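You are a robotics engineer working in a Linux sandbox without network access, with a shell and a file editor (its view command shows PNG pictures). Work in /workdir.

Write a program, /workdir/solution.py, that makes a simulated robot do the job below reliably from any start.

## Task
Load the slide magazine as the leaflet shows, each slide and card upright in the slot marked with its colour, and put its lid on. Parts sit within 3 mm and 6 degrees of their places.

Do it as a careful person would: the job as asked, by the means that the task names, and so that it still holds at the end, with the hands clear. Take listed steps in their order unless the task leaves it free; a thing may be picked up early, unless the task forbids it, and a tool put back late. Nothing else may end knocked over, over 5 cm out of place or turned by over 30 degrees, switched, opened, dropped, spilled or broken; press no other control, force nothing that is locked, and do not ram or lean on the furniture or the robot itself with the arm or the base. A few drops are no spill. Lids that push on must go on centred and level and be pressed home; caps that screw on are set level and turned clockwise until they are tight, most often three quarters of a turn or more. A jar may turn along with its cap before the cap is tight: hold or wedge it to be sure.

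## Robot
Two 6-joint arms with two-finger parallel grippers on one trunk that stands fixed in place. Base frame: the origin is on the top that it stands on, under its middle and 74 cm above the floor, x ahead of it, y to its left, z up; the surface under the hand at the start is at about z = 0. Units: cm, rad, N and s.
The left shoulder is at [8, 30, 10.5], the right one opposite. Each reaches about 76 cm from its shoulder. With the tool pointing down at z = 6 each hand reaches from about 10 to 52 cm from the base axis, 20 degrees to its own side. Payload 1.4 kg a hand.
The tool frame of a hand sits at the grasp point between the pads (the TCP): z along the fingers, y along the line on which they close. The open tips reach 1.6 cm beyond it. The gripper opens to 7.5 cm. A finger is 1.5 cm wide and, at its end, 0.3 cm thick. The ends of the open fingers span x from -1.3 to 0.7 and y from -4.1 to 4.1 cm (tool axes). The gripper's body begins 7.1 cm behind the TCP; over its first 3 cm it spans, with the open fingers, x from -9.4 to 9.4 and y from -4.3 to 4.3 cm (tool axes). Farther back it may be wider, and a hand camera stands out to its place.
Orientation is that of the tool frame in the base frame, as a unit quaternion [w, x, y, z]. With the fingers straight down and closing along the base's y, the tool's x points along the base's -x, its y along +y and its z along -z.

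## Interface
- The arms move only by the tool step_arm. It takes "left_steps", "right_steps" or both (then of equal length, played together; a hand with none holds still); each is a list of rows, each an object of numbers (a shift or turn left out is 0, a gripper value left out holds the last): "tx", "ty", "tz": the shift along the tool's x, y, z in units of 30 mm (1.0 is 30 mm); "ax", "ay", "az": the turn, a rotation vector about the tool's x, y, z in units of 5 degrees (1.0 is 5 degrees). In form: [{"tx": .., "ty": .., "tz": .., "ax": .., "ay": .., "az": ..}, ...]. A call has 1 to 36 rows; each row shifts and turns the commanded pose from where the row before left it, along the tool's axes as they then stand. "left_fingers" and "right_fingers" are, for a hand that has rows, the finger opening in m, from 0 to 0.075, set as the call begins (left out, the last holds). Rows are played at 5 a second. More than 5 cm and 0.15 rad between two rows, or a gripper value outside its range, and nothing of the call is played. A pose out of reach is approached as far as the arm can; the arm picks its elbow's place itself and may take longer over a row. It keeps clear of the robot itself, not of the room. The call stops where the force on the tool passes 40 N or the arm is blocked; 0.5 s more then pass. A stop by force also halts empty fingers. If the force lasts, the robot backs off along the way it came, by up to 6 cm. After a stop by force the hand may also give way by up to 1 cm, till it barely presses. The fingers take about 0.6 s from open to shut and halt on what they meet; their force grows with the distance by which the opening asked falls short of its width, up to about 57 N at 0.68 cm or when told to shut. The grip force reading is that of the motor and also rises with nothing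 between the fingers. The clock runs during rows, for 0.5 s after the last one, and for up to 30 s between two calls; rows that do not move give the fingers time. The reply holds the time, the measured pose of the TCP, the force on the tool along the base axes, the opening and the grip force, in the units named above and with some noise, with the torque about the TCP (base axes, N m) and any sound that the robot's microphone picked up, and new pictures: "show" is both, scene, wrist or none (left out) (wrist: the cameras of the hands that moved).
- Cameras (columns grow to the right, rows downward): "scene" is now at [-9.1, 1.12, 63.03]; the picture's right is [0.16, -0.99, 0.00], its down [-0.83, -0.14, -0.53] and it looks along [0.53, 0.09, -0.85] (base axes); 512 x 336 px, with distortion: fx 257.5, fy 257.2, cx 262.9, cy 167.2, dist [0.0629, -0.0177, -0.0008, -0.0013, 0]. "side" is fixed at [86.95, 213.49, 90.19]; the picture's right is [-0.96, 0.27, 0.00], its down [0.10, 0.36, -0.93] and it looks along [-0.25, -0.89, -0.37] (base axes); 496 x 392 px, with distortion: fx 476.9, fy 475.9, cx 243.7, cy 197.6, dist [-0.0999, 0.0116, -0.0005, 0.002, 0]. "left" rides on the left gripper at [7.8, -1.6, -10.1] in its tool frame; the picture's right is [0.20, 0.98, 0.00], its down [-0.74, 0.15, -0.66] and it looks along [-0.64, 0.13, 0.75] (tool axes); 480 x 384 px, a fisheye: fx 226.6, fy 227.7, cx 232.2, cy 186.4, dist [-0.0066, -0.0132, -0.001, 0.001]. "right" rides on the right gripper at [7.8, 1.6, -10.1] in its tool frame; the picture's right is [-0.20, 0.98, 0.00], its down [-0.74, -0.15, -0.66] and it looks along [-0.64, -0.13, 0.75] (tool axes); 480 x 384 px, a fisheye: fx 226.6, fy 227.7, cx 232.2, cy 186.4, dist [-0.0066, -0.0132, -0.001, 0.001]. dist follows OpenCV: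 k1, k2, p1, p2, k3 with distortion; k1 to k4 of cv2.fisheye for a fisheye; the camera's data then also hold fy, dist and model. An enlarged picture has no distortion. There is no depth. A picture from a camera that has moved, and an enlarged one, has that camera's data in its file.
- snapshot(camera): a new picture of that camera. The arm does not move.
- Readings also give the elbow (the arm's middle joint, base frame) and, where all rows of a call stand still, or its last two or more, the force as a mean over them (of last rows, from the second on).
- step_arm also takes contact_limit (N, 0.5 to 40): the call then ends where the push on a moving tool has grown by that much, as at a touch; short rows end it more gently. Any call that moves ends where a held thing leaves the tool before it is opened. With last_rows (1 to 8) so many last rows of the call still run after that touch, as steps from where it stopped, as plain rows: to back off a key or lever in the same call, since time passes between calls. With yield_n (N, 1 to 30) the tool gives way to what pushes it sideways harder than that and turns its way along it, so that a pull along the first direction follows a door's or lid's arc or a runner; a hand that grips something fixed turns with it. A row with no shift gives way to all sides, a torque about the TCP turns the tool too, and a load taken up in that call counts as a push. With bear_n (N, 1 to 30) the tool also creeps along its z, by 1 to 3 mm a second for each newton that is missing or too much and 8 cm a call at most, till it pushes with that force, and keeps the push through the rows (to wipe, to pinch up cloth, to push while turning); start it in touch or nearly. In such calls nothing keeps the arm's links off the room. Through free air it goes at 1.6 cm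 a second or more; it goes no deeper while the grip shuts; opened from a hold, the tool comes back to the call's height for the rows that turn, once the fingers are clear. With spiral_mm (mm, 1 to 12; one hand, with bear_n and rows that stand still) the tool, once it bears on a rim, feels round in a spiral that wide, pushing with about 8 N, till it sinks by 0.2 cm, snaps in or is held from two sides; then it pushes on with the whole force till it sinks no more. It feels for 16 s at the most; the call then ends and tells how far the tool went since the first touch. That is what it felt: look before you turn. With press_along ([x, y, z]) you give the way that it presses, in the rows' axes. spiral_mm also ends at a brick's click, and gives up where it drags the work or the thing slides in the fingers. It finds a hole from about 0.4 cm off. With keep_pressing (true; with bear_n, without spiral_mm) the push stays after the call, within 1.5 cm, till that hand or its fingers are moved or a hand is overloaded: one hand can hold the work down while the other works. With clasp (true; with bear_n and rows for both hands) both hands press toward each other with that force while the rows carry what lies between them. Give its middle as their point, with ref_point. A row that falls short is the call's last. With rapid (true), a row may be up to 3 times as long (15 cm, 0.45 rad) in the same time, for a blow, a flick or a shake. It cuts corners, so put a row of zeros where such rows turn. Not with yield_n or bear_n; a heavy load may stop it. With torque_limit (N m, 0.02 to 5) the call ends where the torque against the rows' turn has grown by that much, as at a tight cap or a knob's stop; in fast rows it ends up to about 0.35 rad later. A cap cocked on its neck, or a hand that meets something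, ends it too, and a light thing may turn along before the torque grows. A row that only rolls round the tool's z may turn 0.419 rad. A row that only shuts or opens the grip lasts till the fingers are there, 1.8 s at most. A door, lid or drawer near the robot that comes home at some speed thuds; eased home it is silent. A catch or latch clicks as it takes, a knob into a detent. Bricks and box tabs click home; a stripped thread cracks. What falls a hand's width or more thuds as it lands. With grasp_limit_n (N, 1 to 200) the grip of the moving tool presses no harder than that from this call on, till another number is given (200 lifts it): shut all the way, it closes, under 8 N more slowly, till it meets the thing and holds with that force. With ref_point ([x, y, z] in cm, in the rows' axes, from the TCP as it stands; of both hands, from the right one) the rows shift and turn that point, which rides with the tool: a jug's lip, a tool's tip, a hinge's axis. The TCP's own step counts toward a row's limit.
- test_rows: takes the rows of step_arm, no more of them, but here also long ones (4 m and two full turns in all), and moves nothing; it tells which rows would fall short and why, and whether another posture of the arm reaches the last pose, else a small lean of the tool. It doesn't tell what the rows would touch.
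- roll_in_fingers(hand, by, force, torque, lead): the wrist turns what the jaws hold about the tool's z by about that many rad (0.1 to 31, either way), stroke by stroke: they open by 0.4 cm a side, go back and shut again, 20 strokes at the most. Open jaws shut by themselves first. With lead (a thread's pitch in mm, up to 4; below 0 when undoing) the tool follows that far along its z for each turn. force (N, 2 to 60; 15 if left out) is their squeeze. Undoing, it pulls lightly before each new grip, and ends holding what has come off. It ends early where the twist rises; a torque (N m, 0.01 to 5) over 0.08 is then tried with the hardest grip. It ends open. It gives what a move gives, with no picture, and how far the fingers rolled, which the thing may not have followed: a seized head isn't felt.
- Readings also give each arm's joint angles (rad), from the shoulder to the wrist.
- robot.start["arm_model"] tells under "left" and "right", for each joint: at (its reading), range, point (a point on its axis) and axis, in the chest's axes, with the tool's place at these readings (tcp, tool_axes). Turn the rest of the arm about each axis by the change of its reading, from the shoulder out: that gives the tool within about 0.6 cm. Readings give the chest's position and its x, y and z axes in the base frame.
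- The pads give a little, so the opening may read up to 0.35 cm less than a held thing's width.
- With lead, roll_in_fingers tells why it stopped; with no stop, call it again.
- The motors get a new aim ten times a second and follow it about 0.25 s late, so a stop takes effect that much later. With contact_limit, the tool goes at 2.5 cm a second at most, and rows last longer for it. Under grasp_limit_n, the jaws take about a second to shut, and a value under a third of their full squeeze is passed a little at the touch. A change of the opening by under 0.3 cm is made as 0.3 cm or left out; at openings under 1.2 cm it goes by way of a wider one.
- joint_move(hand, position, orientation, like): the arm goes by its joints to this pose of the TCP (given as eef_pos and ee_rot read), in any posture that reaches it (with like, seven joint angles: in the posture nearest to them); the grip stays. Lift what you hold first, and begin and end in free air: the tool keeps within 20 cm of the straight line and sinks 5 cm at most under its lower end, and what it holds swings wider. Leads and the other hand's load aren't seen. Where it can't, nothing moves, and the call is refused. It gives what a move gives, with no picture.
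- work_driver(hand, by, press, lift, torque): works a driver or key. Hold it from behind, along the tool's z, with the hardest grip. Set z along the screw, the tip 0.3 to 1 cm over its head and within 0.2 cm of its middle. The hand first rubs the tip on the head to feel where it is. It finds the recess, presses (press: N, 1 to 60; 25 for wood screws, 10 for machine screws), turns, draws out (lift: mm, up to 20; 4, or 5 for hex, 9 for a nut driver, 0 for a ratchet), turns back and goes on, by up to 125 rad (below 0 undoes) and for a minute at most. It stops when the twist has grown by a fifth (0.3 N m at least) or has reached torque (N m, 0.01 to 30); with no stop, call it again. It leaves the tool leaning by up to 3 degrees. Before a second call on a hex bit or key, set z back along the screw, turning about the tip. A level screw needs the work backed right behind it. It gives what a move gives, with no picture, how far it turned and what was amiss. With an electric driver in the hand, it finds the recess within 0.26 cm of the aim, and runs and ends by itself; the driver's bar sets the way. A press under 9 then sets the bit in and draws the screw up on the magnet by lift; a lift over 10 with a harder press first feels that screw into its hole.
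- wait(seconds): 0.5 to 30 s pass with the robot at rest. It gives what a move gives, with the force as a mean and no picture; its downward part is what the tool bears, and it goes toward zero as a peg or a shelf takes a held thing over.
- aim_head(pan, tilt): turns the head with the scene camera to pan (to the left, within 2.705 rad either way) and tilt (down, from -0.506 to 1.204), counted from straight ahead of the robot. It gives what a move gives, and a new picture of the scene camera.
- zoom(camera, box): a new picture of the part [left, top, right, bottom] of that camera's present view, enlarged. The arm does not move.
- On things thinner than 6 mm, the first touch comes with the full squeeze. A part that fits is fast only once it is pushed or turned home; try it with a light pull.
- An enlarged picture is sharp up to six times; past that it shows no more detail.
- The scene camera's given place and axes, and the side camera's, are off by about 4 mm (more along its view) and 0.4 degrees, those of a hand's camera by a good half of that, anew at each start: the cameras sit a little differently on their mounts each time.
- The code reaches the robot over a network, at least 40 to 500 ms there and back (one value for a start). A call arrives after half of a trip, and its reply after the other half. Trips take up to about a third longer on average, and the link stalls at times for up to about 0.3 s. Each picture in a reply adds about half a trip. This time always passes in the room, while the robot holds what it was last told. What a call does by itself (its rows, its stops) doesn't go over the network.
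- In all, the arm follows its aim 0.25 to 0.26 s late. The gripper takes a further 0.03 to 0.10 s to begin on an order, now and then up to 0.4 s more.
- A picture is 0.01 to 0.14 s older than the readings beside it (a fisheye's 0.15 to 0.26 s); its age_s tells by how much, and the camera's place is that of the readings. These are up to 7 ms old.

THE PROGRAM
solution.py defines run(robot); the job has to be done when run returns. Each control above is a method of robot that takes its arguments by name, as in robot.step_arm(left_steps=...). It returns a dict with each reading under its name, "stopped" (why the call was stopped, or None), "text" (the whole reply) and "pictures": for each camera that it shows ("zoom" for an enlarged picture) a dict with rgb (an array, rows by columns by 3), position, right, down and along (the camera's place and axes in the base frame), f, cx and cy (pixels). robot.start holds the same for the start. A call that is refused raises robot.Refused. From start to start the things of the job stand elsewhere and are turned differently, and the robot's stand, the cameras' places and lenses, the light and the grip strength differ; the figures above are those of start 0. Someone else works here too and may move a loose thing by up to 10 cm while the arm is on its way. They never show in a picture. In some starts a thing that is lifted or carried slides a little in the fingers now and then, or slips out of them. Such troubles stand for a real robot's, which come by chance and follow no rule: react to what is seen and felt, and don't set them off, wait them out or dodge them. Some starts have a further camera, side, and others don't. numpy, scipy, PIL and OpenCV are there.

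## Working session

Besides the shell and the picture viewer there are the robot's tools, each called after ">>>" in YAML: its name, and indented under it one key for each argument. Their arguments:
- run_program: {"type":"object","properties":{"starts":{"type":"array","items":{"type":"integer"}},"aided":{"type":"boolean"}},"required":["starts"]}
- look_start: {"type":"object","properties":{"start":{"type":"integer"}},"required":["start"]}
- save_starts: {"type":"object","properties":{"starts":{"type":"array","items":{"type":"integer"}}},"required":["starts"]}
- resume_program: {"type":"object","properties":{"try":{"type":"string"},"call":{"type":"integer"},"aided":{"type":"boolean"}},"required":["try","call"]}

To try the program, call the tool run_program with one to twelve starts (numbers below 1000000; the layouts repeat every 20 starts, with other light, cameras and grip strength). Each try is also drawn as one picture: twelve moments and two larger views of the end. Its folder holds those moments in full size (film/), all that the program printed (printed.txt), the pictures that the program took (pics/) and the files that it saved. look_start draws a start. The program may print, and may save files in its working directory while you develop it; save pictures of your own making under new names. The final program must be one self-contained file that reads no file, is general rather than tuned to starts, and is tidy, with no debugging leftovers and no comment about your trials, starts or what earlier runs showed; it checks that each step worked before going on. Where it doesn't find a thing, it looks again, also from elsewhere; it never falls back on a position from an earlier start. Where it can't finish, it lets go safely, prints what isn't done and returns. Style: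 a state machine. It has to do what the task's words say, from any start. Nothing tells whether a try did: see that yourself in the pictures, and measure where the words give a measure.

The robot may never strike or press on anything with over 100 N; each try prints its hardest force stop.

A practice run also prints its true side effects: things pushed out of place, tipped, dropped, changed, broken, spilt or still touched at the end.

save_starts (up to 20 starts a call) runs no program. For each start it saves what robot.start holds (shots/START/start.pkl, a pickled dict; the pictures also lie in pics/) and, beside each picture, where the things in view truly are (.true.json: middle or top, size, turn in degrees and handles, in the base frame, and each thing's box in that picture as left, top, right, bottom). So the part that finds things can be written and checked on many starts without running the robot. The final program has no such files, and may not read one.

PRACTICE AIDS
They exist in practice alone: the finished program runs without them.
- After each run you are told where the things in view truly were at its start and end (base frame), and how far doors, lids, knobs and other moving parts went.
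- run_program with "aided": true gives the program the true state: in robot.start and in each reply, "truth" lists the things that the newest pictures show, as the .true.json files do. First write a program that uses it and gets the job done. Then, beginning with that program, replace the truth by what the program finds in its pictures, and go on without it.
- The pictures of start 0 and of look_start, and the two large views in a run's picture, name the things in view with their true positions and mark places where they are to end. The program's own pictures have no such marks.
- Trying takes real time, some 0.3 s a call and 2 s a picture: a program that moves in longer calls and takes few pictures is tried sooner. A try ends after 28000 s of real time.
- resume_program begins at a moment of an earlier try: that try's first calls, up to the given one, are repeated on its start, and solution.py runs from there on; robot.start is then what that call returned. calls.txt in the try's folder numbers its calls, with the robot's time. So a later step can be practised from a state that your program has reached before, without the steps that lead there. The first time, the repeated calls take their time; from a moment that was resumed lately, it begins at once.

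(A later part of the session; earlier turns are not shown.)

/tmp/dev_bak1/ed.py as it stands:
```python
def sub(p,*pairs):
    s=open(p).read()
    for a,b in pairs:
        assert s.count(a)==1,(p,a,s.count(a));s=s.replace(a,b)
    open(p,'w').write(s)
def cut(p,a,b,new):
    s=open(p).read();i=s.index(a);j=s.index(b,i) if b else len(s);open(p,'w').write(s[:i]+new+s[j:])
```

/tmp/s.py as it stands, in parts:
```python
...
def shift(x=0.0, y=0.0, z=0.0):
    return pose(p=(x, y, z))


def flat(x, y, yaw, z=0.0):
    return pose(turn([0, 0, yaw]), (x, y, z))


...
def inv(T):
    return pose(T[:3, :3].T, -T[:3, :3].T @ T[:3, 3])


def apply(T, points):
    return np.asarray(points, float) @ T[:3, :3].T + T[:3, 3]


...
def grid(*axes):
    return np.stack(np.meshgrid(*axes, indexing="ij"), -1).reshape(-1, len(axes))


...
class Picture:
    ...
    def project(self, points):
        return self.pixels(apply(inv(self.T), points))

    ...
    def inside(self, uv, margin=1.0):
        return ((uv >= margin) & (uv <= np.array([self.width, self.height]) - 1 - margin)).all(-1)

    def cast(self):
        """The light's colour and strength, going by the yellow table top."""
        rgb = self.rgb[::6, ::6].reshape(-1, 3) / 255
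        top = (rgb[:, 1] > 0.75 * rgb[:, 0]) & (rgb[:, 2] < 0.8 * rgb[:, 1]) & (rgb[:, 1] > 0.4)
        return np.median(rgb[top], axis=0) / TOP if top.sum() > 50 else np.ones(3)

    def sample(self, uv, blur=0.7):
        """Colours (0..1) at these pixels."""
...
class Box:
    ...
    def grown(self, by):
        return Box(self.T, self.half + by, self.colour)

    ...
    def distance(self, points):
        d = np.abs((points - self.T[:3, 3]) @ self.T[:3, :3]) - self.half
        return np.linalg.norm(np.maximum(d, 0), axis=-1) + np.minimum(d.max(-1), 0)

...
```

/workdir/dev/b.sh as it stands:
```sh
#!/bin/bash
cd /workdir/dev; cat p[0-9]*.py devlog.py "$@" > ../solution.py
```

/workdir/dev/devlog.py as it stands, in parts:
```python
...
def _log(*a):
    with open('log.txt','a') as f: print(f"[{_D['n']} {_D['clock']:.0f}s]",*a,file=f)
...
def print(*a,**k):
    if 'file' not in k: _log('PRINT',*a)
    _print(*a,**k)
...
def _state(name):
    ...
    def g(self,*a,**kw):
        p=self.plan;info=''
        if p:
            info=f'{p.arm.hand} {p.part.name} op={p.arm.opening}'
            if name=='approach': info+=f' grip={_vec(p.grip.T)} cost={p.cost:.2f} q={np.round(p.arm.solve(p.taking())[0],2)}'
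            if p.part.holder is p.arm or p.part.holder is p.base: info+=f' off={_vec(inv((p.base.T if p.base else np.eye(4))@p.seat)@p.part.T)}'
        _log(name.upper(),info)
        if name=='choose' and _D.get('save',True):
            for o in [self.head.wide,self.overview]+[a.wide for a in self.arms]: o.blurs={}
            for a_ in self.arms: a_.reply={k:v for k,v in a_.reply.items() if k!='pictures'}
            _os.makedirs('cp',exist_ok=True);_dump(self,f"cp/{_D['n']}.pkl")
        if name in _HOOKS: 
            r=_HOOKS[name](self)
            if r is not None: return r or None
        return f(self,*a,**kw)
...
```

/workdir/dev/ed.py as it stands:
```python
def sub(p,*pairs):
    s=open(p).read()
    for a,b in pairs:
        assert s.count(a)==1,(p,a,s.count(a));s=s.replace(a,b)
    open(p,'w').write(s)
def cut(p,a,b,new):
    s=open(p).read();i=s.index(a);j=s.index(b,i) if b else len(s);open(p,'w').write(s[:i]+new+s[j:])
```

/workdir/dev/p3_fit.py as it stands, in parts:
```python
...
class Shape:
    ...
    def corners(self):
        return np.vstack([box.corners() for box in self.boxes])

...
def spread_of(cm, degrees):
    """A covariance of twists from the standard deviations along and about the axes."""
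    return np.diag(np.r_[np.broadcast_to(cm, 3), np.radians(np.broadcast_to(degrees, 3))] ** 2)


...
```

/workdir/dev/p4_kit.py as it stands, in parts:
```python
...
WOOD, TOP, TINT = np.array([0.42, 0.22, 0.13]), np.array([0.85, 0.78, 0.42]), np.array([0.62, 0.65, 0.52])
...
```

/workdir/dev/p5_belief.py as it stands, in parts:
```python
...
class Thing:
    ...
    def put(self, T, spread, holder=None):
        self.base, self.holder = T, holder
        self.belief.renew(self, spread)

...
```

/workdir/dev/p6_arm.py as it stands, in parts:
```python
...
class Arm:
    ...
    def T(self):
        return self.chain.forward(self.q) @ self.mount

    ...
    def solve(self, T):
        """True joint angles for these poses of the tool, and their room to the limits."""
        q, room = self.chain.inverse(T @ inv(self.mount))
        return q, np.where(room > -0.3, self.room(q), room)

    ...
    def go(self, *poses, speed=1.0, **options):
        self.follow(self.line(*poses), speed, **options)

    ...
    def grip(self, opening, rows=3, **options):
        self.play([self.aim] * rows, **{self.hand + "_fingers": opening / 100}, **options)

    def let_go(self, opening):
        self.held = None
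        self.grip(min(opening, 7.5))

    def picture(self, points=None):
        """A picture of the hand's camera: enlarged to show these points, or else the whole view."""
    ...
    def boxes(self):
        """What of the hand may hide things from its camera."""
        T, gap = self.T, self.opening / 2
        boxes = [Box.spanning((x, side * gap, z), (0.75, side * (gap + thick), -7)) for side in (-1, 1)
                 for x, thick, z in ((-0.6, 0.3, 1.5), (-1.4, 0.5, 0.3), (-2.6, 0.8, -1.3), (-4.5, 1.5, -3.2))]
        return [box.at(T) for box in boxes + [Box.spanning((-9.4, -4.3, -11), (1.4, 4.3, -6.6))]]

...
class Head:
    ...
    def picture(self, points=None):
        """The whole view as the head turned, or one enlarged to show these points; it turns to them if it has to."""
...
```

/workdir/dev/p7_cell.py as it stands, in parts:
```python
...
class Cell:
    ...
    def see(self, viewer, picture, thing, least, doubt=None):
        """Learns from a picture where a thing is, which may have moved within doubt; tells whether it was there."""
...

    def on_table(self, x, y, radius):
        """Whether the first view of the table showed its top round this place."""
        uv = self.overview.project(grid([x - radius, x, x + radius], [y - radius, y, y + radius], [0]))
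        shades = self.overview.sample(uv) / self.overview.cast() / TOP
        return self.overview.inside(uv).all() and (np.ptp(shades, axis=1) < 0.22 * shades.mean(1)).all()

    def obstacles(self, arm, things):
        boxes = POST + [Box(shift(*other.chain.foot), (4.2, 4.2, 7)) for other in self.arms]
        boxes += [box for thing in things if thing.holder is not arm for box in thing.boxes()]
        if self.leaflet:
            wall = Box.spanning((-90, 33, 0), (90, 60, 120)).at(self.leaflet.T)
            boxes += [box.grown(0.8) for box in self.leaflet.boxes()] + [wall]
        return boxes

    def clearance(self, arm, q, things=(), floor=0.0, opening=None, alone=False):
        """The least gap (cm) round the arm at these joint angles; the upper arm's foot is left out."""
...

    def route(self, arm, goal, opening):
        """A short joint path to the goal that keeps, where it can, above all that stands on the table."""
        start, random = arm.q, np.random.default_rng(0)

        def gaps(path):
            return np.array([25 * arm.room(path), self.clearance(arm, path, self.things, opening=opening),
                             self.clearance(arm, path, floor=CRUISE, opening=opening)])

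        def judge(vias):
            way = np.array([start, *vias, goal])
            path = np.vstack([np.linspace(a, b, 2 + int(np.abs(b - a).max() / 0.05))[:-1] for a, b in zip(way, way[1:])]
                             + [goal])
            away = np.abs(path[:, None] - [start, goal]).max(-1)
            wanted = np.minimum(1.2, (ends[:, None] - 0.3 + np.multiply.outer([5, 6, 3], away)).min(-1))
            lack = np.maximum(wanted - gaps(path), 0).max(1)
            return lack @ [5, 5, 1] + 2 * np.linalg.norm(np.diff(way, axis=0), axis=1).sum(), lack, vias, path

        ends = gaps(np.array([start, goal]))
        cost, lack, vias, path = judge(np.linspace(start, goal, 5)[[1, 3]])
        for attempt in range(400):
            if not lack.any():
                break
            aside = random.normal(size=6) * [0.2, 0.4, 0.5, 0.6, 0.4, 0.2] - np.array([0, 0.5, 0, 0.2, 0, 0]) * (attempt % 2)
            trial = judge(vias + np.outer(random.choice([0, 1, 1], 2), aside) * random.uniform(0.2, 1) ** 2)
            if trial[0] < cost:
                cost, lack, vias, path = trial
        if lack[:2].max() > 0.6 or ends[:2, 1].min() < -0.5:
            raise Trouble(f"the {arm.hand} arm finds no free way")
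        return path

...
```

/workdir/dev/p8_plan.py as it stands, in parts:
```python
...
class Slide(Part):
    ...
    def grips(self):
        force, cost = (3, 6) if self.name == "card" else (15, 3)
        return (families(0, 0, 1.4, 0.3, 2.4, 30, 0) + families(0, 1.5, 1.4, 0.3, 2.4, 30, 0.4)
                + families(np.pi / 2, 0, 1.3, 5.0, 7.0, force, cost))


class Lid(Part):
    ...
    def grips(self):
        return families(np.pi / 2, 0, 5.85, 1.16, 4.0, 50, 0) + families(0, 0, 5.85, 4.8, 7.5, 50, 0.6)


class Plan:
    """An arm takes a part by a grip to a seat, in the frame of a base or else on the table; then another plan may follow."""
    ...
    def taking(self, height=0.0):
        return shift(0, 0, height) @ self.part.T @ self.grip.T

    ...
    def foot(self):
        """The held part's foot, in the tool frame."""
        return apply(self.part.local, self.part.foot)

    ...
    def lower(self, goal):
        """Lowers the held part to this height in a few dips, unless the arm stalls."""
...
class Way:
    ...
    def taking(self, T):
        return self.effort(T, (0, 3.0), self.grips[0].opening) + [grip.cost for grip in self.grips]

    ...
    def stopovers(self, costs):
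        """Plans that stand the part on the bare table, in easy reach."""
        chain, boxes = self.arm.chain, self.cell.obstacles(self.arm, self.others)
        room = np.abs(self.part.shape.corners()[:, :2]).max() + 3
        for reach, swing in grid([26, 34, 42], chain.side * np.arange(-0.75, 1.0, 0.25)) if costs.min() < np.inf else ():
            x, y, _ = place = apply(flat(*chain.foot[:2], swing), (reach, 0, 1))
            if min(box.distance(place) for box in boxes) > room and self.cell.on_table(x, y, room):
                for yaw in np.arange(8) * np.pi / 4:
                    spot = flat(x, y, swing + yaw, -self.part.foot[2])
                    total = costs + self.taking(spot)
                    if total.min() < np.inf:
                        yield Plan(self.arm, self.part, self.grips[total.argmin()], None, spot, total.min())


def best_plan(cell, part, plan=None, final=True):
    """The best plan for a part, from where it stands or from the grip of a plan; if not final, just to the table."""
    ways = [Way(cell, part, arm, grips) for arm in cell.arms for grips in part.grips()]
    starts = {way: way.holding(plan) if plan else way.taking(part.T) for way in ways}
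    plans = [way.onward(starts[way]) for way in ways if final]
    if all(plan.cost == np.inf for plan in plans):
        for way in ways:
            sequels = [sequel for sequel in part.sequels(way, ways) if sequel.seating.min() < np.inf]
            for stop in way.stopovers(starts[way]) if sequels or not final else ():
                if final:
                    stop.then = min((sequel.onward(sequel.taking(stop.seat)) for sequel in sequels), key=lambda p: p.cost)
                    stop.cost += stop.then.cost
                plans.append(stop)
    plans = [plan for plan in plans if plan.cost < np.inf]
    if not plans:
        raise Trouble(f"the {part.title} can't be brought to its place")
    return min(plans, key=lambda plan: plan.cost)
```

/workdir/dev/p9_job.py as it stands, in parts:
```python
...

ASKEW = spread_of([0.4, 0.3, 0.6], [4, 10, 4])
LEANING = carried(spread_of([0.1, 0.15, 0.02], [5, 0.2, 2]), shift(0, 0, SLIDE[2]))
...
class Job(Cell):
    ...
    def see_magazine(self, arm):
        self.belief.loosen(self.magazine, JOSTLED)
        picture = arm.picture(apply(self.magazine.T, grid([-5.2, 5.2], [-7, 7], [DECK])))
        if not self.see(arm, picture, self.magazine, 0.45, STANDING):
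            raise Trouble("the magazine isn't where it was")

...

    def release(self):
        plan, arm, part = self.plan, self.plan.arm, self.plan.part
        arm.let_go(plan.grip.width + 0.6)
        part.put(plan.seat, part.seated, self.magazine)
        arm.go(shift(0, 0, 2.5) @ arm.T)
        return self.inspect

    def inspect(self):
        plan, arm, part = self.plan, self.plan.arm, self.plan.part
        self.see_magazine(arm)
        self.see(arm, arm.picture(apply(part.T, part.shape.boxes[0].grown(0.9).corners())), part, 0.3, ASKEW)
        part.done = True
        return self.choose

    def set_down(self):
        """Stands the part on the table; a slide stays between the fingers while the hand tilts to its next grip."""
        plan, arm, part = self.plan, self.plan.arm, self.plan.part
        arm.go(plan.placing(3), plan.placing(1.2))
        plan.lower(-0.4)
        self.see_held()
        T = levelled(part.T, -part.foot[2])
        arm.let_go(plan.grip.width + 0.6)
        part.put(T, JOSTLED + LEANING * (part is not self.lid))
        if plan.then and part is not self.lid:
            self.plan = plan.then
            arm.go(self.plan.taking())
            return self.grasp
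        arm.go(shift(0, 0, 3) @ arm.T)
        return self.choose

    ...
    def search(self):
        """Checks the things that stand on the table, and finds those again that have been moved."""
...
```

View /workdir/v/a.png

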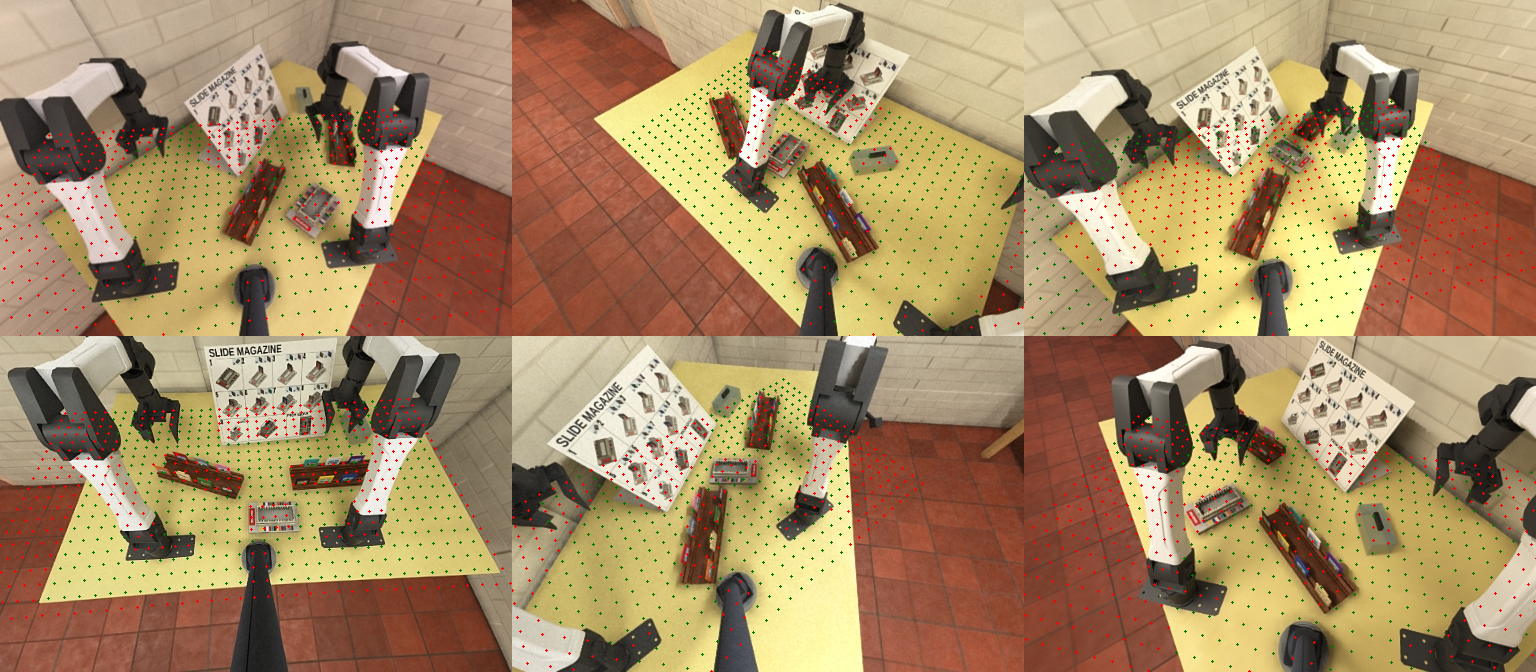

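```bash
cd /workdir/dev; python3 - <<'E'
from ed import *
cut('p7_cell.py','    def on_table(','    def obstacles(','''    def on_table(self, points):
        """Whether the first view of the table showed its top at these points."""
        uv = self.overview.project(points * [1, 1, 0])
        shades = self.overview.sample(uv) / self.overview.cast() / TOP
        return self.overview.inside(uv).all() and (np.ptp(shades, axis=1) < 0.22 * shades.mean(1)).all()

''')
cut('p8_plan.py','        room = np.abs(self.part.shape.corners()','\n\ndef best_plan','''        half = self.part.shape.boxes[0].half[:2] + 2
        footprint = grid(*np.outer(half, np.linspace(-1, 1, 5)), [0])
        for reach, swing, yaw in grid([24, 30, 36, 42], chain.side * np.arange(-0.8, 1.1, 0.2), np.arange(8) * np.pi / 4):
            spot = flat(*apply(flat(*chain.foot[:2], swing), (reach, 0, 0))[:2], swing + yaw, -self.part.foot[2])
            points = apply(spot, footprint) * [1, 1, 0]
            if all(box.distance(points).min() > 1 for box in boxes) and self.cell.on_table(points):
                total = costs + self.taking(spot)
                if total.min() < np.inf:
                    yield Plan(self.arm, self.part, self.grips[total.argmin()], None, spot, total.min())
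''')
sub('p8_plan.py',('for stop in way.stopovers(starts[way]) if sequels or not final else ():','for stop in way.stopovers(starts[way]) if starts[way].min() < np.inf and (sequels or not final) else ():'))
E
./b.sh; time timeout 550 python3 mock.py 17 | tail -3; grep -E "APPROACH|SET_DOWN" /tmp/mock/log.txt | cut -c1-150
```

```text
The magazine is loaded and its lid is on.
[8 0s] APPROACH right brown op=2.4 grip=[ -0.34   0.     3.13   0.   165.    -0.  ] cost=0.60 q=[0.56 0.22 1.8  1.   1.8  1.09]
[32 0s] APPROACH right grey op=0.8999999999999999 grip=[ -0.34   0.     3.13   0.   165.    -0.  ] cost=1.04 q=[0.95 0.36 1.57 1.19 1.83 1.49]
[57 0s] APPROACH right pink op=0.8999999999999999 grip=[ -0.34   0.     3.13   0.   165.    -0.  ] cost=0.97 q=[0.74 0.4  1.51 1.15 1.82 1.27]
[79 0s] APPROACH right green op=0.8999999999999999 grip=[ -0.2   0.    3.1   0.  170.   -0. ] cost=0.95 q=[0.75 0.15 1.89 1.05 1.74 1.28]
[101 0s] APPROACH right purple op=0.8999999999999999 grip=[ -0.85   0.     3.13   0.   145.    -0.  ] cost=1.62 q=[-0.16  0.65  1.23  0.66  1.64  0.1 
[110 0s] SET_DOWN right purple op=0.22999999999999998 off=[-0.54 -0.36  8.24  0.09 -0.18 -0.13]
[137 0s] APPROACH right orange op=0.8999999999999999 grip=[  0.06   0.     3.06 179.83   0.    -7.85] cost=1.05 q=[ 1.4   0.19  1.85  1.07  1.49 -1.2 
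[159 0s] APPROACH right card op=0.8999999999999999 grip=[  0.06   0.     3.06 179.83   0.    -7.85] cost=1.05 q=[ 1.15  0.13  1.92  1.08  1.48 -1.45]
[181 0s] APPROACH right black op=0.8999999999999999 grip=[  0.     0.34   3.03 119.27 119.27 -15.7 ] cost=4.18 q=[-0.3   0.27  1.74  1.13  1.83  1.55]
[204 0s] APPROACH right teal op=5.6 grip=[ -0.06   0.     3.06   0.   175.    -0.  ] cost=1.19 q=[-0.14  0.53  1.34  1.19  1.58  0.14]
[227 0s] APPROACH right red op=0.8999999999999999 grip=[  0.06   0.     3.06 179.83   0.    -7.85] cost=1.18 q=[ 1.23  0.39  1.55  1.19  1.49 -1.37]
[249 0s] APPROACH right white op=0.8999999999999999 grip=[ -0.47   0.     3.15   0.   160.    -0.  ] cost=1.44 q=[-0.15  0.58  1.27  0.95  1.61  0.12]
[258 0s] SET_DOWN right white op=0.22999999999999998 off=[-0.13 -0.78  8.2  -0.13  0.02 -0.33]
[284 0s] APPROACH right blue op=0.8999999999999999 grip=[ -0.6    0.     3.16   0.   155.    -0.  ] cost=1.50 q=[-0.3   0.65  1.23  0.83  1.56 -0.02]
[293 0s] SET_DOWN right blue op=0.22999999999999998 off=[-0.6  -0.43  8.2   0.02  0.   -0.27]
[319 0s] APPROACH right yellow op=0.8999999999999999 grip=[ -0.2   0.    3.1   0.  170.   -0. ] cost=1.28 q=[-0.3   0.59  1.29  1.09  1.57 -0.02]
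[341 0s] APPROACH right card op=0.8999999999999999 grip=[ -0.97   0.     3.09   0.   140.    -0.  ] cost=1.78 q=[-0.3   0.73  1.18  0.53  1.56 -0.01]
[350 0s] SET_DOWN right card op=0.22999999999999998 off=[-0.61 -0.43  8.2   0.02  0.01 -0.28]
[376 0s] APPROACH right lid op=0.8999999999999999 grip=[  0.     1.35   7.28  90.73  90.73 -52.38] cost=3.80 q=[0.02 0.93 1.01 0.16 1.65 0.04] off=[  
[385 0s] SET_DOWN right lid op=1.0899999999999999 off=[-0.15 -0.14  8.2   0.01 -0.   -0.29]
[391 0s] APPROACH right lid op=1.7599999999999998 grip=[ -0.34   0.     7.58   0.   165.    -0.  ] cost=1.67 q=[ 0.19  0.5   1.37  1.08  1.39 -0.78]
real	0m14.641s
user	0m14.685s
sys	0m0.124s
```

```bash
cd /workdir/dev; awk '/INSPECT/{f=1} /CHOOSE/{f=0} f&&/#/&&!/magazine/' ../runs/020_start8/log.txt | cut -c1-120; sed -n '/^\[297 /,/^\[324 /p' ../runs/020_start8/log.txt | grep -vE " W |#" | cut -c1-190
```

```text
[49 78s]   #18   brown    s=0.77 c=0.00 n=18 d=[ 0.06  0.05 -0.03 -0.74  0.34 -0.08] sd=[0.08 0.06 0.05] x2=2
[71 111s]   #34   grey     s=0.61 c=0.00 n=18 d=[ 0.04  0.01 -0.04 -0.38  0.3  -0.2 ] sd=[0.08 0.06 0.05] x2=1
[94 144s]   #48   pink     s=0.77 c=0.00 n=18 d=[ 0.05  0.03 -0.03 -0.41  0.36 -0.12] sd=[0.08 0.06 0.05] x2=1
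[118 180s]   #63   green    s=0.78 c=0.00 n=18 d=[ 0.03 -0.01  0.    0.13  0.38 -0.12] sd=[0.07 0.06 0.05] x2=1
[144 225s]   #78   purple   s=0.69 c=0.00 n=20 d=[-0.02  0.02 -0.01 -0.37 -0.06 -0.14] sd=[0.07 0.06 0.05] x2=0
[168 262s]   #93   orange   s=0.54 c=0.00 n=18 d=[ 0.03  0.01 -0.03 -0.33  0.09 -0.27] sd=[0.08 0.06 0.05] x2=1
[168 262s]   #94 W orange   s=0.73 c=0.00 n=18 d=[ 0.07  0.   -0.06 -0.42 -0.59 -0.59] sd=[0.41 0.31 0.6 ] x2=0
[190 303s]   #111   card     s=0.73 c=0.00 n=27 d=[-0.08  0.01 -0.05 -0.51 -0.28 -0.05] sd=[0.07 0.06 0.05] x2=3
[213 336s]   #125   black    s=0.73 c=0.00 n=17 d=[ 0.02 -0.06 -0.03  1.14  0.02  0.01] sd=[0.07 0.06 0.05] x2=2
[238 378s]   #141   teal     s=0.84 c=0.00 n=15 d=[-0.07  0.03 -0.02 -0.43 -0.36 -0.06] sd=[0.07 0.06 0.05] x2=2
[261 413s]   #156   red      s=0.46 c=0.00 n=16 d=[ 0.02  0.   -0.03 -0.1   0.12 -0.24] sd=[0.07 0.06 0.05] x2=1
[261 413s]   #157 W red      s=0.88 c=0.00 n=12 d=[  0.    -0.37  -0.75   1.19 -13.19   8.13] sd=[0.41 0.31 0.6 ] x2=9
[285 454s]   #170   white    s=0.83 c=0.00 n=17 d=[-0.07 -0.01 -0.02  0.07 -0.4  -0.07] sd=[0.07 0.06 0.05] x2=2
[328 520s]   #193   blue     s=0.74 c=0.00 n=18 d=[-0.05 -0.04 -0.02  0.83 -0.29  0.1 ] sd=[0.07 0.06 0.05] x2=2
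[352 561s]   #206   yellow   s=0.92 c=0.00 n=16 d=[-0.05 -0.01 -0.02 -0.11 -0.31 -0.35] sd=[0.07 0.06 0.05] x2=1
[376 596s]   #222   card     s=0.76 c=0.00 n=26 d=[ 0.06  0.01 -0.05  0.16  0.3  -0.02] sd=[0.07 0.06 0.05] x2=2
[405 640s]   #241   lid      s=0.81 c=0.91 n=108 d=[ 0.01  0.07 -0.2   0.25 -0.12 -0.33] sd=[0.05 0.06 0.3 ] x2=3
[299 485s]     nudge [ 0.19  0.12  0.06 -0.16 -0.07  0.22] -> [ 0.03  0.08  0.06 -0.34  0.59 -1.09] [ -3   0  -2   2 -13 -26] lag [ 11  13  18 -12 -12  18] [  9   8   9  -8 -11   1] [-0.5, 0
[300 486s]     nudge [ 0.03  0.08  0.06 -0.34  0.59 -1.09] -> [-0.    0.    0.06 -0.65  0.69 -0.99] [-1  0 -1  1 -5  2] lag [  9   8   9  -8 -11   1] [  7   8   8  -8 -11  19] [-1.0, 0.5, 0.
[300 486s] INSERT left blue op=0.23 off=[ 0.07 -0.07  2.58 -0.94  0.55 -0.98]
[301 488s]     dip 1.02 [ 0.05 -0.11  2.58 -0.94  0.55 -0.98] -> [ 0.08  0.01  1.99 -0.02  0.91 -0.86] [-2 18 -1  0  1  0] lag [  7   8   8  -8 -11  19] [ 8 28  8 -7 -8  8] [-14  16] [-1.8, 
[302 490s]     dip 0.68 [ 0.08  0.01  1.99 -0.02  0.91 -0.86] -> [ 0.04 -0.02  1.97  0.09  0.99 -0.93] [ 1  3 -3  2  0  0] lag [ 8 28  8 -7 -8  8] [ 5 33 10 -9 -6  8] [-14  16] [-3.8, 2.0, 3
[305 493s] ALIGN left blue op=0.23 off=[ 0.06 -0.2   3.62 -0.1   0.97 -1.  ]
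[309 497s]     nudge [ 0.2   0.1   0.07  0.11 -0.23  0.3 ] -> [ 0.08  0.13  0.08  0.1   0.42 -0.97] [ -4   2  -4   3 -10 -26] lag [ 12  14  18 -14  12  13] [ 10   6  11 -10 -13   0] [-0.1, -
[310 498s]     nudge [ 0.08  0.13  0.08  0.1   0.42 -0.97] -> [ 0.03 -0.02  0.05 -0.4   0.64 -1.08] [ -2   0   0   0 -10  -2] lag [ 10   6  11 -10 -13   0] [  8   6   8  -7 -10   2] [-0.4, 0
[310 498s] INSERT left blue op=0.23 off=[ 0.07 -0.12  2.56 -0.8   0.34 -1.08]
[311 501s]     dip 1.00 [ 0.06 -0.15  2.56 -0.8   0.34 -1.08] -> [ 0.04 -0.    2.03  0.12  0.74 -1.17] [-1 16  0  1  0 -3] lag [  8   6   8  -7 -10   2] [ 7 30  8 -8 -7  5] [-14  16] [-1.3, 
[312 503s]     dip 0.68 [ 0.04 -0.    2.03  0.12  0.74 -1.17] -> [ 0.04 -0.01  2.    0.55  0.79 -1.22] [  1   8 -10   9   2   0] lag [ 7 30  8 -8 -7  5] [  5  28  17 -16  -9   5] [-14  16] [
[313 505s]     dip 0.68 [ 0.04 -0.01  2.    0.55  0.79 -1.22] -> [ 0.04 -0.02  2.    0.6   0.82 -1.24] [ 0  1 -2  1  0  0] lag [  5  28  17 -16  -9   5] [ 4 35  9 -9 -7  5] [-14  16] [-3.9, 
[316 507s] ALIGN left blue op=0.23 off=[ 0.02 -0.13  3.62  0.56  0.97 -1.21]
[320 511s]     nudge [ 0.09  0.05 -0.09  0.01  0.04 -0.04] -> [ 0.06  0.05 -0.1  -0.16  0.32 -0.36] [-3  1 -2  1 -7 -8] lag [ 12  14  15 -11  16  18] [  9   7  10  -8 -11  -3] [0.2, -0.8, 0.
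[320 511s] INSERT left blue op=0.23 off=[ 0.12 -0.08  2.41 -0.84 -0.06 -0.36]
[321 513s]     dip 0.85 [ 0.12 -0.11  2.41 -0.84 -0.06 -0.36] -> [ 0.1  -0.    1.77  0.21  0.33 -0.62] [ 0 19  0 -1  0 -5] lag [  9   7  10  -8 -11  -3] [ 6 22  8 -6 -7  3] [-14  16] [-0.8, 
[322 515s]     dip 0.68 [ 0.1  -0.    1.77  0.21  0.33 -0.62] -> [ 0.1   0.06  1.08  1.17  0.65 -0.61] [ 0 21  0 -3  2  0] lag [ 6 22  8 -6 -7  3] [ 6 15  8 -3 -9  3] [-14  16] [-0.4, -0.3, 
```

```bash
cd /workdir/dev; python3 - <<'E'
from ed import *
sub('p7_cell.py',('''    def route(self''','''    def free(self, arm, T):
        q, room = arm.solve(T)
        return room > 0.05 and self.clearance(arm, q, self.things) > 0.3

    def route(self'''))
cut('p9_job.py','    def release(self):','    def set_down(','''    def release(self):
        """Lets go, and backs off to where the camera sees the part aslant."""
        plan, arm, part = self.plan, self.plan.arm, self.plan.part
        arm.let_go(plan.grip.width + 0.6)
        part.put(plan.seat, part.seated, self.magazine)
        above, side = shift(0, 0, 2.8) @ arm.T, np.sign((inv(part.T) @ arm.eye)[1, 3]) * part.T[:3, 1]
        views = [shift(*cm * side) @ above for cm in (3, -6)]
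        arm.go(above, next((T for T in views if self.free(arm, T)), above), speed=1.5)
        return self.inspect

    def inspect(self):
        plan, arm, part = self.plan, self.plan.arm, self.plan.part
        self.see_magazine(arm)
        self.see(arm, arm.picture(apply(part.T, part.shape.boxes[0].grown(0.9).corners())), part, 0.3, ASKEW)
        part.done = True
        return self.choose

''')
sub('p9_job.py',('ASKEW = spread_of([0.4, 0.3, 0.6], [4, 10, 4])','ASKEW = spread_of([0.15, 0, 0.6], [0, 5, 0])'))
sub('devlog.py',("        _log(name.upper(),info)","        if name=='choose' and p and p.part.done: info+=' DONE'\n        _log(name.upper(),info)"))
E
cat > sm.py <<'E'
"""sm.py run: summary of each start's log"""
import sys,glob,re
for d in sorted(glob.glob(f'/workdir/runs/{int(sys.argv[1]):03d}_start{sys.argv[2] if len(sys.argv)>2 else "*"}')):
    L=open(d+'/log.txt').read().split('\n');out=[];prev=None;state='';cur=''
    for l in L:
        m=re.match(r'\[(\d+) (\d+)s\] (.*)',l)
        if not m: 
            if l.strip(): out.append(l[:100])
            continue
        n,t=int(m[1]),m[3]
        w=t.split()[0]
        if w.isupper() and w not in('PRINT','STOPPED','SOUND','REFUSED','END'): state=w
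        if w=='APPROACH': out.append(f"|{n}:{t.split()[1][0]}-{t.split()[2][:3]}")
        elif w=='INSERT': out.append('i')
        elif w in('SET_DOWN','TAP','RECOVER'): out.append(w.lower())
        elif w in('PRINT','STOPPED','SOUND','REFUSED','END'): out.append(f'<{n} {t[:90]}>')
        elif w=='CHOOSE' and 'DONE' in t:
            v=[float(x) for x in re.search(r'off=\[(.*?)\]',t)[1].split()]
            if abs(v[2])>.2 or abs(v[1])>.2: out.append(f'(END {v})')
        f=re.match(r'\s+#(\d+) (W| ) (\w+)\s+s=(\S+) c=(\S+) n=\S+ d=\[(.*?)\]',t)
        if f:
            s,c,dv=float(f[4]),float(f[5]),[float(x) for x in f[6].split()]
            if f[2]=='W':
                if s+c>prev[0]+prev[1]+.08: out.append(f'{{{state[:3].lower()} #{f[1]} {f[3][:3]} {prev[0]:.2f}>{s:.2f} {[round(x,1) for x in dv]}}}')
                elif s<.45: out.append(f'{{{state[:3].lower()} #{f[1]} {f[3][:3]} low {s}}}')
            elif s<.35: out.append(f'{{#{f[1]} {f[3][:3]} {s}}}')
            prev=(s,c)
    print(d.split('/')[-1],' '.join(out))
E
python3 sm.py 20 8; ./b.sh;  timeout 550 python3 mock.py 2 | tail -3
```

```text
020_start8 |24:l-bro i |49:l-gre i |71:l-pin i |94:l-gre i |118:l-pur i |144:l-ora i {ins #94 ora 0.54>0.73 [0.1, 0.0, -0.1, -0.4, -0.6, -0.6]} |168:l-car i |190:l-bla i |213:l-tea i {ins #138 tea 0.67>0.77 [-0.0, 0.0, 0.1, -0.0, -1.1, -0.0]} |238:l-red i {ins #157 red 0.46>0.88 [0.0, -0.4, -0.8, 1.2, -13.2, 8.1]} |261:l-whi i |285:l-blu i i i |328:l-yel i |352:l-car i |376:l-lid i <406 PRINT The magazine is loaded and its lid is on.> <406 END cpu 104.44437940399999>
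The magazine is loaded and its lid is on.
```

>>> run_program:
  starts: [2,17,9,13,4]
  aided: true

```text
start 2: the program ran to its end; ended at 739 s after 377 calls; force stops 0; side effects: none; picture: runs/021_start2/film.png
truly, at the start (base frame, cm): slide magazine middle [23.0, 29.5, 1.9], turned -85.0 degrees; index card middle [9.4, -3.5, 3.8], turned -116.0 degrees; yellow slide middle [16.3, 11.0, 3.3], turned -116.0 degrees; blue slide middle [12.9, 3.8, 3.3], turned -116.0 degrees; white slide middle [20.5, 4.5, 4.5], turned -116.0 degrees; red slide middle [26.4, 59.6, 4.5], turned -118.0 degrees; teal slide middle [24.0, 11.7, 4.5], turned -116.0 degrees; black slide middle [19.8, 18.2, 3.3], turned -116.0 degrees; index card middle [18.7, 59.2, 3.8], turned -118.0 degrees; orange slide middle [22.4, 66.3, 3.3], turned -118.0 degrees; purple slide middle [17.1, -2.7, 4.5], turned -116.0 degrees; green slide middle [15.0, 52.1, 3.3], turned -118.0 degrees; pink slide middle [18.9, 45.5, 4.5], turned -118.0 degrees; grey slide middle [22.7, 52.6, 4.5], turned -118.0 degrees; brown slide middle [11.2, 45.0, 3.3], turned -118.0 degrees; magazine lid middle [38.9, 4.7, 3.6], turned -130.0 degrees
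truly, at the end (base frame, cm): slide magazine middle [23.0, 29.5, 1.9], turned -85.0 degrees; index card middle [18.6, 29.1, 4.6], turned -85.0 degrees; yellow slide middle [19.4, 29.1, 4.1], turned -85.0 degrees; blue slide middle [20.2, 29.3, 4.1], turned -85.0 degrees; white slide middle [21.0, 29.4, 4.1], turned -85.0 degrees; red slide middle [21.8, 29.4, 4.1], turned 95.0 degrees; teal slide middle [22.6, 29.5, 4.1], turned -85.0 degrees; black slide middle [23.4, 29.5, 4.1], turned -85.0 degrees; index card middle [24.2, 29.6, 4.6], turned 95.0 degrees; orange slide middle [25.0, 29.8, 4.1], turned 95.0 degrees; purple slide middle [25.8, 29.7, 4.1], turned -85.0 degrees; green slide middle [26.6, 29.8, 4.1], turned 95.0 degrees; pink slide middle [27.3, 29.8, 4.1], turned 95.0 degrees; grey slide middle [28.1, 30.0, 4.1], turned 95.0 degrees; brown slide middle [28.9, 30.0, 4.1], turned -85.0 degrees; magazine lid middle [23.8, 29.5, 6.2], turned -85.0 degrees
The magazine is loaded and its lid is on.

start 17: the program ran to its end; ended at 1199 s after 566 calls; force stops 0; side effects: none; picture: runs/021_start17/film.png
truly, at the start (base frame, cm): slide magazine middle [20.0, -20.9, 1.9], turned -138.0 degrees; index card middle [61.3, -46.8, 3.8], turned -16.0 degrees; yellow slide middle [45.9, -42.4, 3.3], turned -16.0 degrees; blue slide middle [53.6, -44.6, 3.3], turned -16.0 degrees; white slide middle [51.6, -37.2, 4.5], turned -16.0 degrees; red slide middle [20.7, 3.5, 4.5], turned -31.0 degrees; teal slide middle [43.9, -35.0, 4.5], turned -16.0 degrees; black slide middle [38.3, -40.2, 3.3], turned -16.0 degrees; index card middle [20.8, -4.2, 3.8], turned -31.0 degrees; orange slide middle [13.9, -0.2, 3.3], turned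 -31.0 degrees; purple slide middle [59.3, -39.4, 4.5], turned -16.0 degrees; green slide middle [27.7, -8.3, 3.3], turned -31.0 degrees; pink slide middle [34.5, -4.7, 4.5], turned -31.0 degrees; grey slide middle [27.6, -0.6, 4.5], turned -31.0 degrees; brown slide middle [34.6, -12.4, 3.3], turned -31.0 degrees; magazine lid middle [74.1, -30.0, 3.6], turned 86.0 degrees
truly, at the end (base frame, cm): slide magazine middle [20.0, -20.9, 1.9], turned -138.0 degrees; index card middle [17.0, -17.6, 4.6], turned 42.0 degrees; yellow slide middle [17.5, -18.2, 4.1], turned 42.0 degrees; blue slide middle [18.1, -18.7, 4.1], turned 42.0 degrees; white slide middle [18.7, -19.4, 4.1], turned -138.0 degrees; red slide middle [19.1, -20.0, 4.1], turned 42.0 degrees; teal slide middle [19.7, -20.6, 4.1], turned 42.0 degrees; black slide middle [20.2, -21.2, 4.1], turned 42.0 degrees; index card middle [20.7, -21.8, 4.6], turned -138.0 degrees; orange slide middle [21.3, -22.3, 4.1], turned -138.0 degrees; purple slide middle [21.8, -22.9, 4.1], turned 42.0 degrees; green slide middle [22.4, -23.5, 4.1], turned -138.0 degrees; pink slide middle [22.9, -24.2, 4.1], turned 42.0 degrees; grey slide middle [23.4, -24.7, 4.1], turned 42.0 degrees; brown slide middle [24.0, -25.3, 4.1], turned 42.0 degrees; magazine lid middle [20.5, -21.6, 6.2], turned 42.0 degrees
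Trouble: the black slide doesn't go in
The magazine is loaded and its lid is on.

start 9: the program ran to its end; ended at 1683 s after 961 calls; force stops 0; side effects: none; picture: runs/021_start9/film.png
truly, at the start (base frame, cm): slide magazine middle [42.5, -14.6, 1.9], turned -53.0 degrees; index card middle [66.2, -44.3, 3.8], turned -49.0 degrees; yellow slide middle [55.7, -32.2, 3.3], turned -49.0 degrees; blue slide middle [61.0, -38.2, 3.3], turned -49.0 degrees; white slide middle [63.3, -30.9, 4.5], turned -49.0 degrees; red slide middle [16.3, 6.8, 4.5], turned -32.0 degrees; teal slide middle [58.1, -24.8, 4.5], turned -49.0 degrees; black slide middle [50.5, -26.1, 3.3], turned -49.0 degrees; index card middle [16.3, -0.9, 3.8], turned -32.0 degrees; orange slide middle [9.5, 3.3, 3.3], turned -32.0 degrees; purple slide middle [68.6, -36.9, 4.5], turned -49.0 degrees; green slide middle [23.1, -5.1, 3.3], turned -32.0 degrees; pink slide middle [30.0, -1.6, 4.5], turned -32.0 degrees; grey slide middle [23.2, 2.6, 4.5], turned -32.0 degrees; brown slide middle [29.9, -9.3, 3.3], turned -32.0 degrees; magazine lid middle [44.7, -38.8, 3.6], turned -141.0 degrees
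truly, at the end (base frame, cm): slide magazine middle [42.5, -14.5, 1.9], turned -53.0 degrees; index card middle [39.0, -17.2, 4.6], turned -53.0 degrees; yellow slide middle [39.6, -16.8, 4.1], turned -53.0 degrees; blue slide middle [40.3, -16.3, 4.1], turned -53.0 degrees; white slide middle [40.9, -15.8, 4.1], turned -53.0 degrees; red slide middle [41.5, -15.3, 4.1], turned 127.0 degrees; teal slide middle [42.2, -14.8, 4.1], turned -54.0 degrees; black slide middle [42.9, -14.4, 4.1], turned -54.0 degrees; index card middle [43.5, -13.9, 4.6], turned 127.0 degrees; orange slide middle [44.1, -13.4, 4.1], turned 127.0 degrees; purple slide middle [44.7, -12.9, 4.1], turned -53.0 degrees; green slide middle [45.3, -12.4, 4.1], turned 127.0 degrees; pink slide middle [46.0, -12.0, 4.1], turned -53.0 degrees; grey slide middle [39.8, -2.4, 2.5], turned -142.0 degrees; brown slide middle [47.3, -10.9, 4.1], turned -53.0 degrees; magazine lid middle [43.1, -14.1, 6.2], turned -53.0 degrees
Trouble: the grey slide doesn't go in
Trouble: the grey slide doesn't go in
Trouble: the grey slide doesn't go in
Trouble: the grey slide doesn't go in
Trouble: the grey slide doesn't go in
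Trouble: the grey slide doesn't go in
Trouble: the grey slide doesn't go in
Trouble: the grey slide doesn't go in
Trouble: the grey slide doesn't go in
Trouble: the magazine isn't where it was
The magazine is loaded and its lid is on.

start 13: the program ran to its end; ended at 868 s after 425 calls; force stops 0; side effects: none; picture: runs/021_start13/film.png
truly, at the start (base frame, cm): slide magazine middle [13.7, -5.4, 1.9], turned 178.0 degrees; index card middle [25.8, -40.4, 3.8], turned -89.0 degrees; yellow slide middle [25.4, -24.4, 3.3], turned -89.0 degrees; blue slide middle [25.6, -32.4, 3.3], turned -89.0 degrees; white slide middle [32.1, -28.3, 4.5], turned -89.0 degrees; red slide middle [37.0, 25.8, 4.5], turned -111.0 degrees; teal slide middle [31.9, -20.3, 4.5], turned -89.0 degrees; black slide middle [25.2, -16.4, 3.3], turned -89.0 degrees; index card middle [29.4, 24.5, 3.8], turned -111.0 degrees; orange slide middle [32.3, 31.9, 3.3], turned -111.0 degrees; purple slide middle [32.3, -36.3, 4.5], turned -89.0 degrees; green slide middle [26.5, 17.0, 3.3], turned -111.0 degrees; pink slide middle [31.2, 10.9, 4.5], turned -111.0 degrees; grey slide middle [34.1, 18.3, 4.5], turned -111.0 degrees; brown slide middle [23.6, 9.5, 3.3], turned -111.0 degrees; magazine lid middle [49.8, -41.4, 3.6], turned -84.0 degrees
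truly, at the end (base frame, cm): slide magazine middle [13.7, -5.4, 1.9], turned 178.0 degrees; index card middle [13.6, -6.5, 4.6], turned -2.0 degrees; yellow slide middle [25.5, -24.4, 3.3], turned -88.0 degrees; blue slide middle [25.8, -32.4, 3.3], turned -88.0 degrees; white slide middle [32.2, -28.2, 4.5], turned -88.0 degrees; red slide middle [13.7, -4.1, 4.1], turned 179.0 degrees; teal slide middle [13.7, -4.9, 4.1], turned 178.0 degrees; black slide middle [13.6, -5.7, 4.1], turned -2.0 degrees; index card middle [29.4, 24.5, 3.8], turned -111.0 degrees; orange slide middle [13.6, -7.3, 4.1], turned 178.0 degrees; purple slide middle [13.5, -8.1, 4.1], turned -2.0 degrees; green slide middle [13.5, -8.9, 4.1], turned 178.0 degrees; pink slide middle [13.6, -9.7, 4.1], turned 178.0 degrees; grey slide middle [13.5, -10.5, 4.1], turned 178.0 degrees; brown slide middle [13.5, -11.3, 4.1], turned 178.0 degrees; magazine lid middle [49.8, -41.4, 3.6], turned -84.0 degrees
Trouble: the brown slide isn't where it was
Trouble: the teal slide isn't where it was
Trouble: the teal slide isn't where it was
Trouble: the teal slide isn't where it was
Trouble: the white slide isn't where it was
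Trouble: the white slide isn't where it was
Trouble: the white slide isn't where it was
Trouble: the white slide isn't where it was
Trouble: the white slide isn't where it was
Trouble: the white slide isn't where it was
Trouble: the white slide isn't where it was
Trouble: the white slide isn't where it was
Trouble: the white slide isn't where it was
Trouble: the white slide isn't where it was
Trouble: the white slide isn't where it was
Trouble: the white slide isn't where it was
Trouble: the white slide isn't where it was
Trouble: the white slide isn't where it was
Trouble: the white slide isn't where it was
Trouble: the white slide isn't where it was
Not in place: white slide, blue slide, yellow slide, card, lid

start 4: the program ran to its end; ended at 764 s after 404 calls; force stops 0; side effects: none; picture: runs/021_start4/film.png
truly, at the start (base frame, cm): slide magazine middle [30.3, -26.6, 1.9], turned -37.0 degrees; index card middle [55.5, -55.8, 3.8], turned -35.0 degrees; yellow slide middle [42.4, -46.5, 3.3], turned -35.0 degrees; blue slide middle [49.0, -51.2, 3.3], turned -35.0 degrees; white slide middle [49.5, -43.5, 4.5], turned -35.0 degrees; red slide middle [13.8, 7.4, 4.5], turned -38.0 degrees; teal slide middle [43.0, -38.8, 4.5], turned -35.0 degrees; black slide middle [35.9, -41.9, 3.3], turned -35.0 degrees; index card middle [12.9, -0.3, 3.8], turned -38.0 degrees; orange slide middle [6.6, 4.6, 3.3], turned -38.0 degrees; purple slide middle [56.0, -48.1, 4.5], turned -35.0 degrees; green slide middle [19.3, -5.2, 3.3], turned -38.0 degrees; pink slide middle [26.5, -2.4, 4.5], turned -38.0 degrees; grey slide middle [20.1, 2.5, 4.5], turned -38.0 degrees; brown slide middle [25.6, -10.1, 3.3], turned -38.0 degrees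; magazine lid middle [62.9, -34.3, 3.6], turned 98.0 degrees
truly, at the end (base frame, cm): slide magazine middle [30.3, -26.6, 1.9], turned -37.0 degrees; index card middle [27.6, -30.1, 4.6], turned -37.0 degrees; yellow slide middle [28.1, -29.5, 4.1], turned -37.0 degrees; blue slide middle [28.5, -28.8, 4.1], turned -37.0 degrees; white slide middle [29.1, -28.2, 4.1], turned -37.0 degrees; red slide middle [29.5, -27.5, 4.1], turned 143.0 degrees; teal slide middle [30.0, -26.9, 4.1], turned -37.0 degrees; black slide middle [30.5, -26.3, 4.1], turned -37.0 degrees; index card middle [31.0, -25.7, 4.6], turned 143.0 degrees; orange slide middle [31.5, -25.0, 4.1], turned 143.0 degrees; purple slide middle [32.0, -24.4, 4.1], turned -37.0 degrees; green slide middle [32.5, -23.8, 4.1], turned 143.0 degrees; pink slide middle [32.9, -23.1, 4.1], turned 143.0 degrees; grey slide middle [33.5, -22.5, 4.1], turned 143.0 degrees; brown slide middle [34.0, -21.9, 4.1], turned -37.0 degrees; magazine lid middle [30.7, -26.0, 6.2], turned 143.0 degrees
The magazine is loaded and its lid is on.
```

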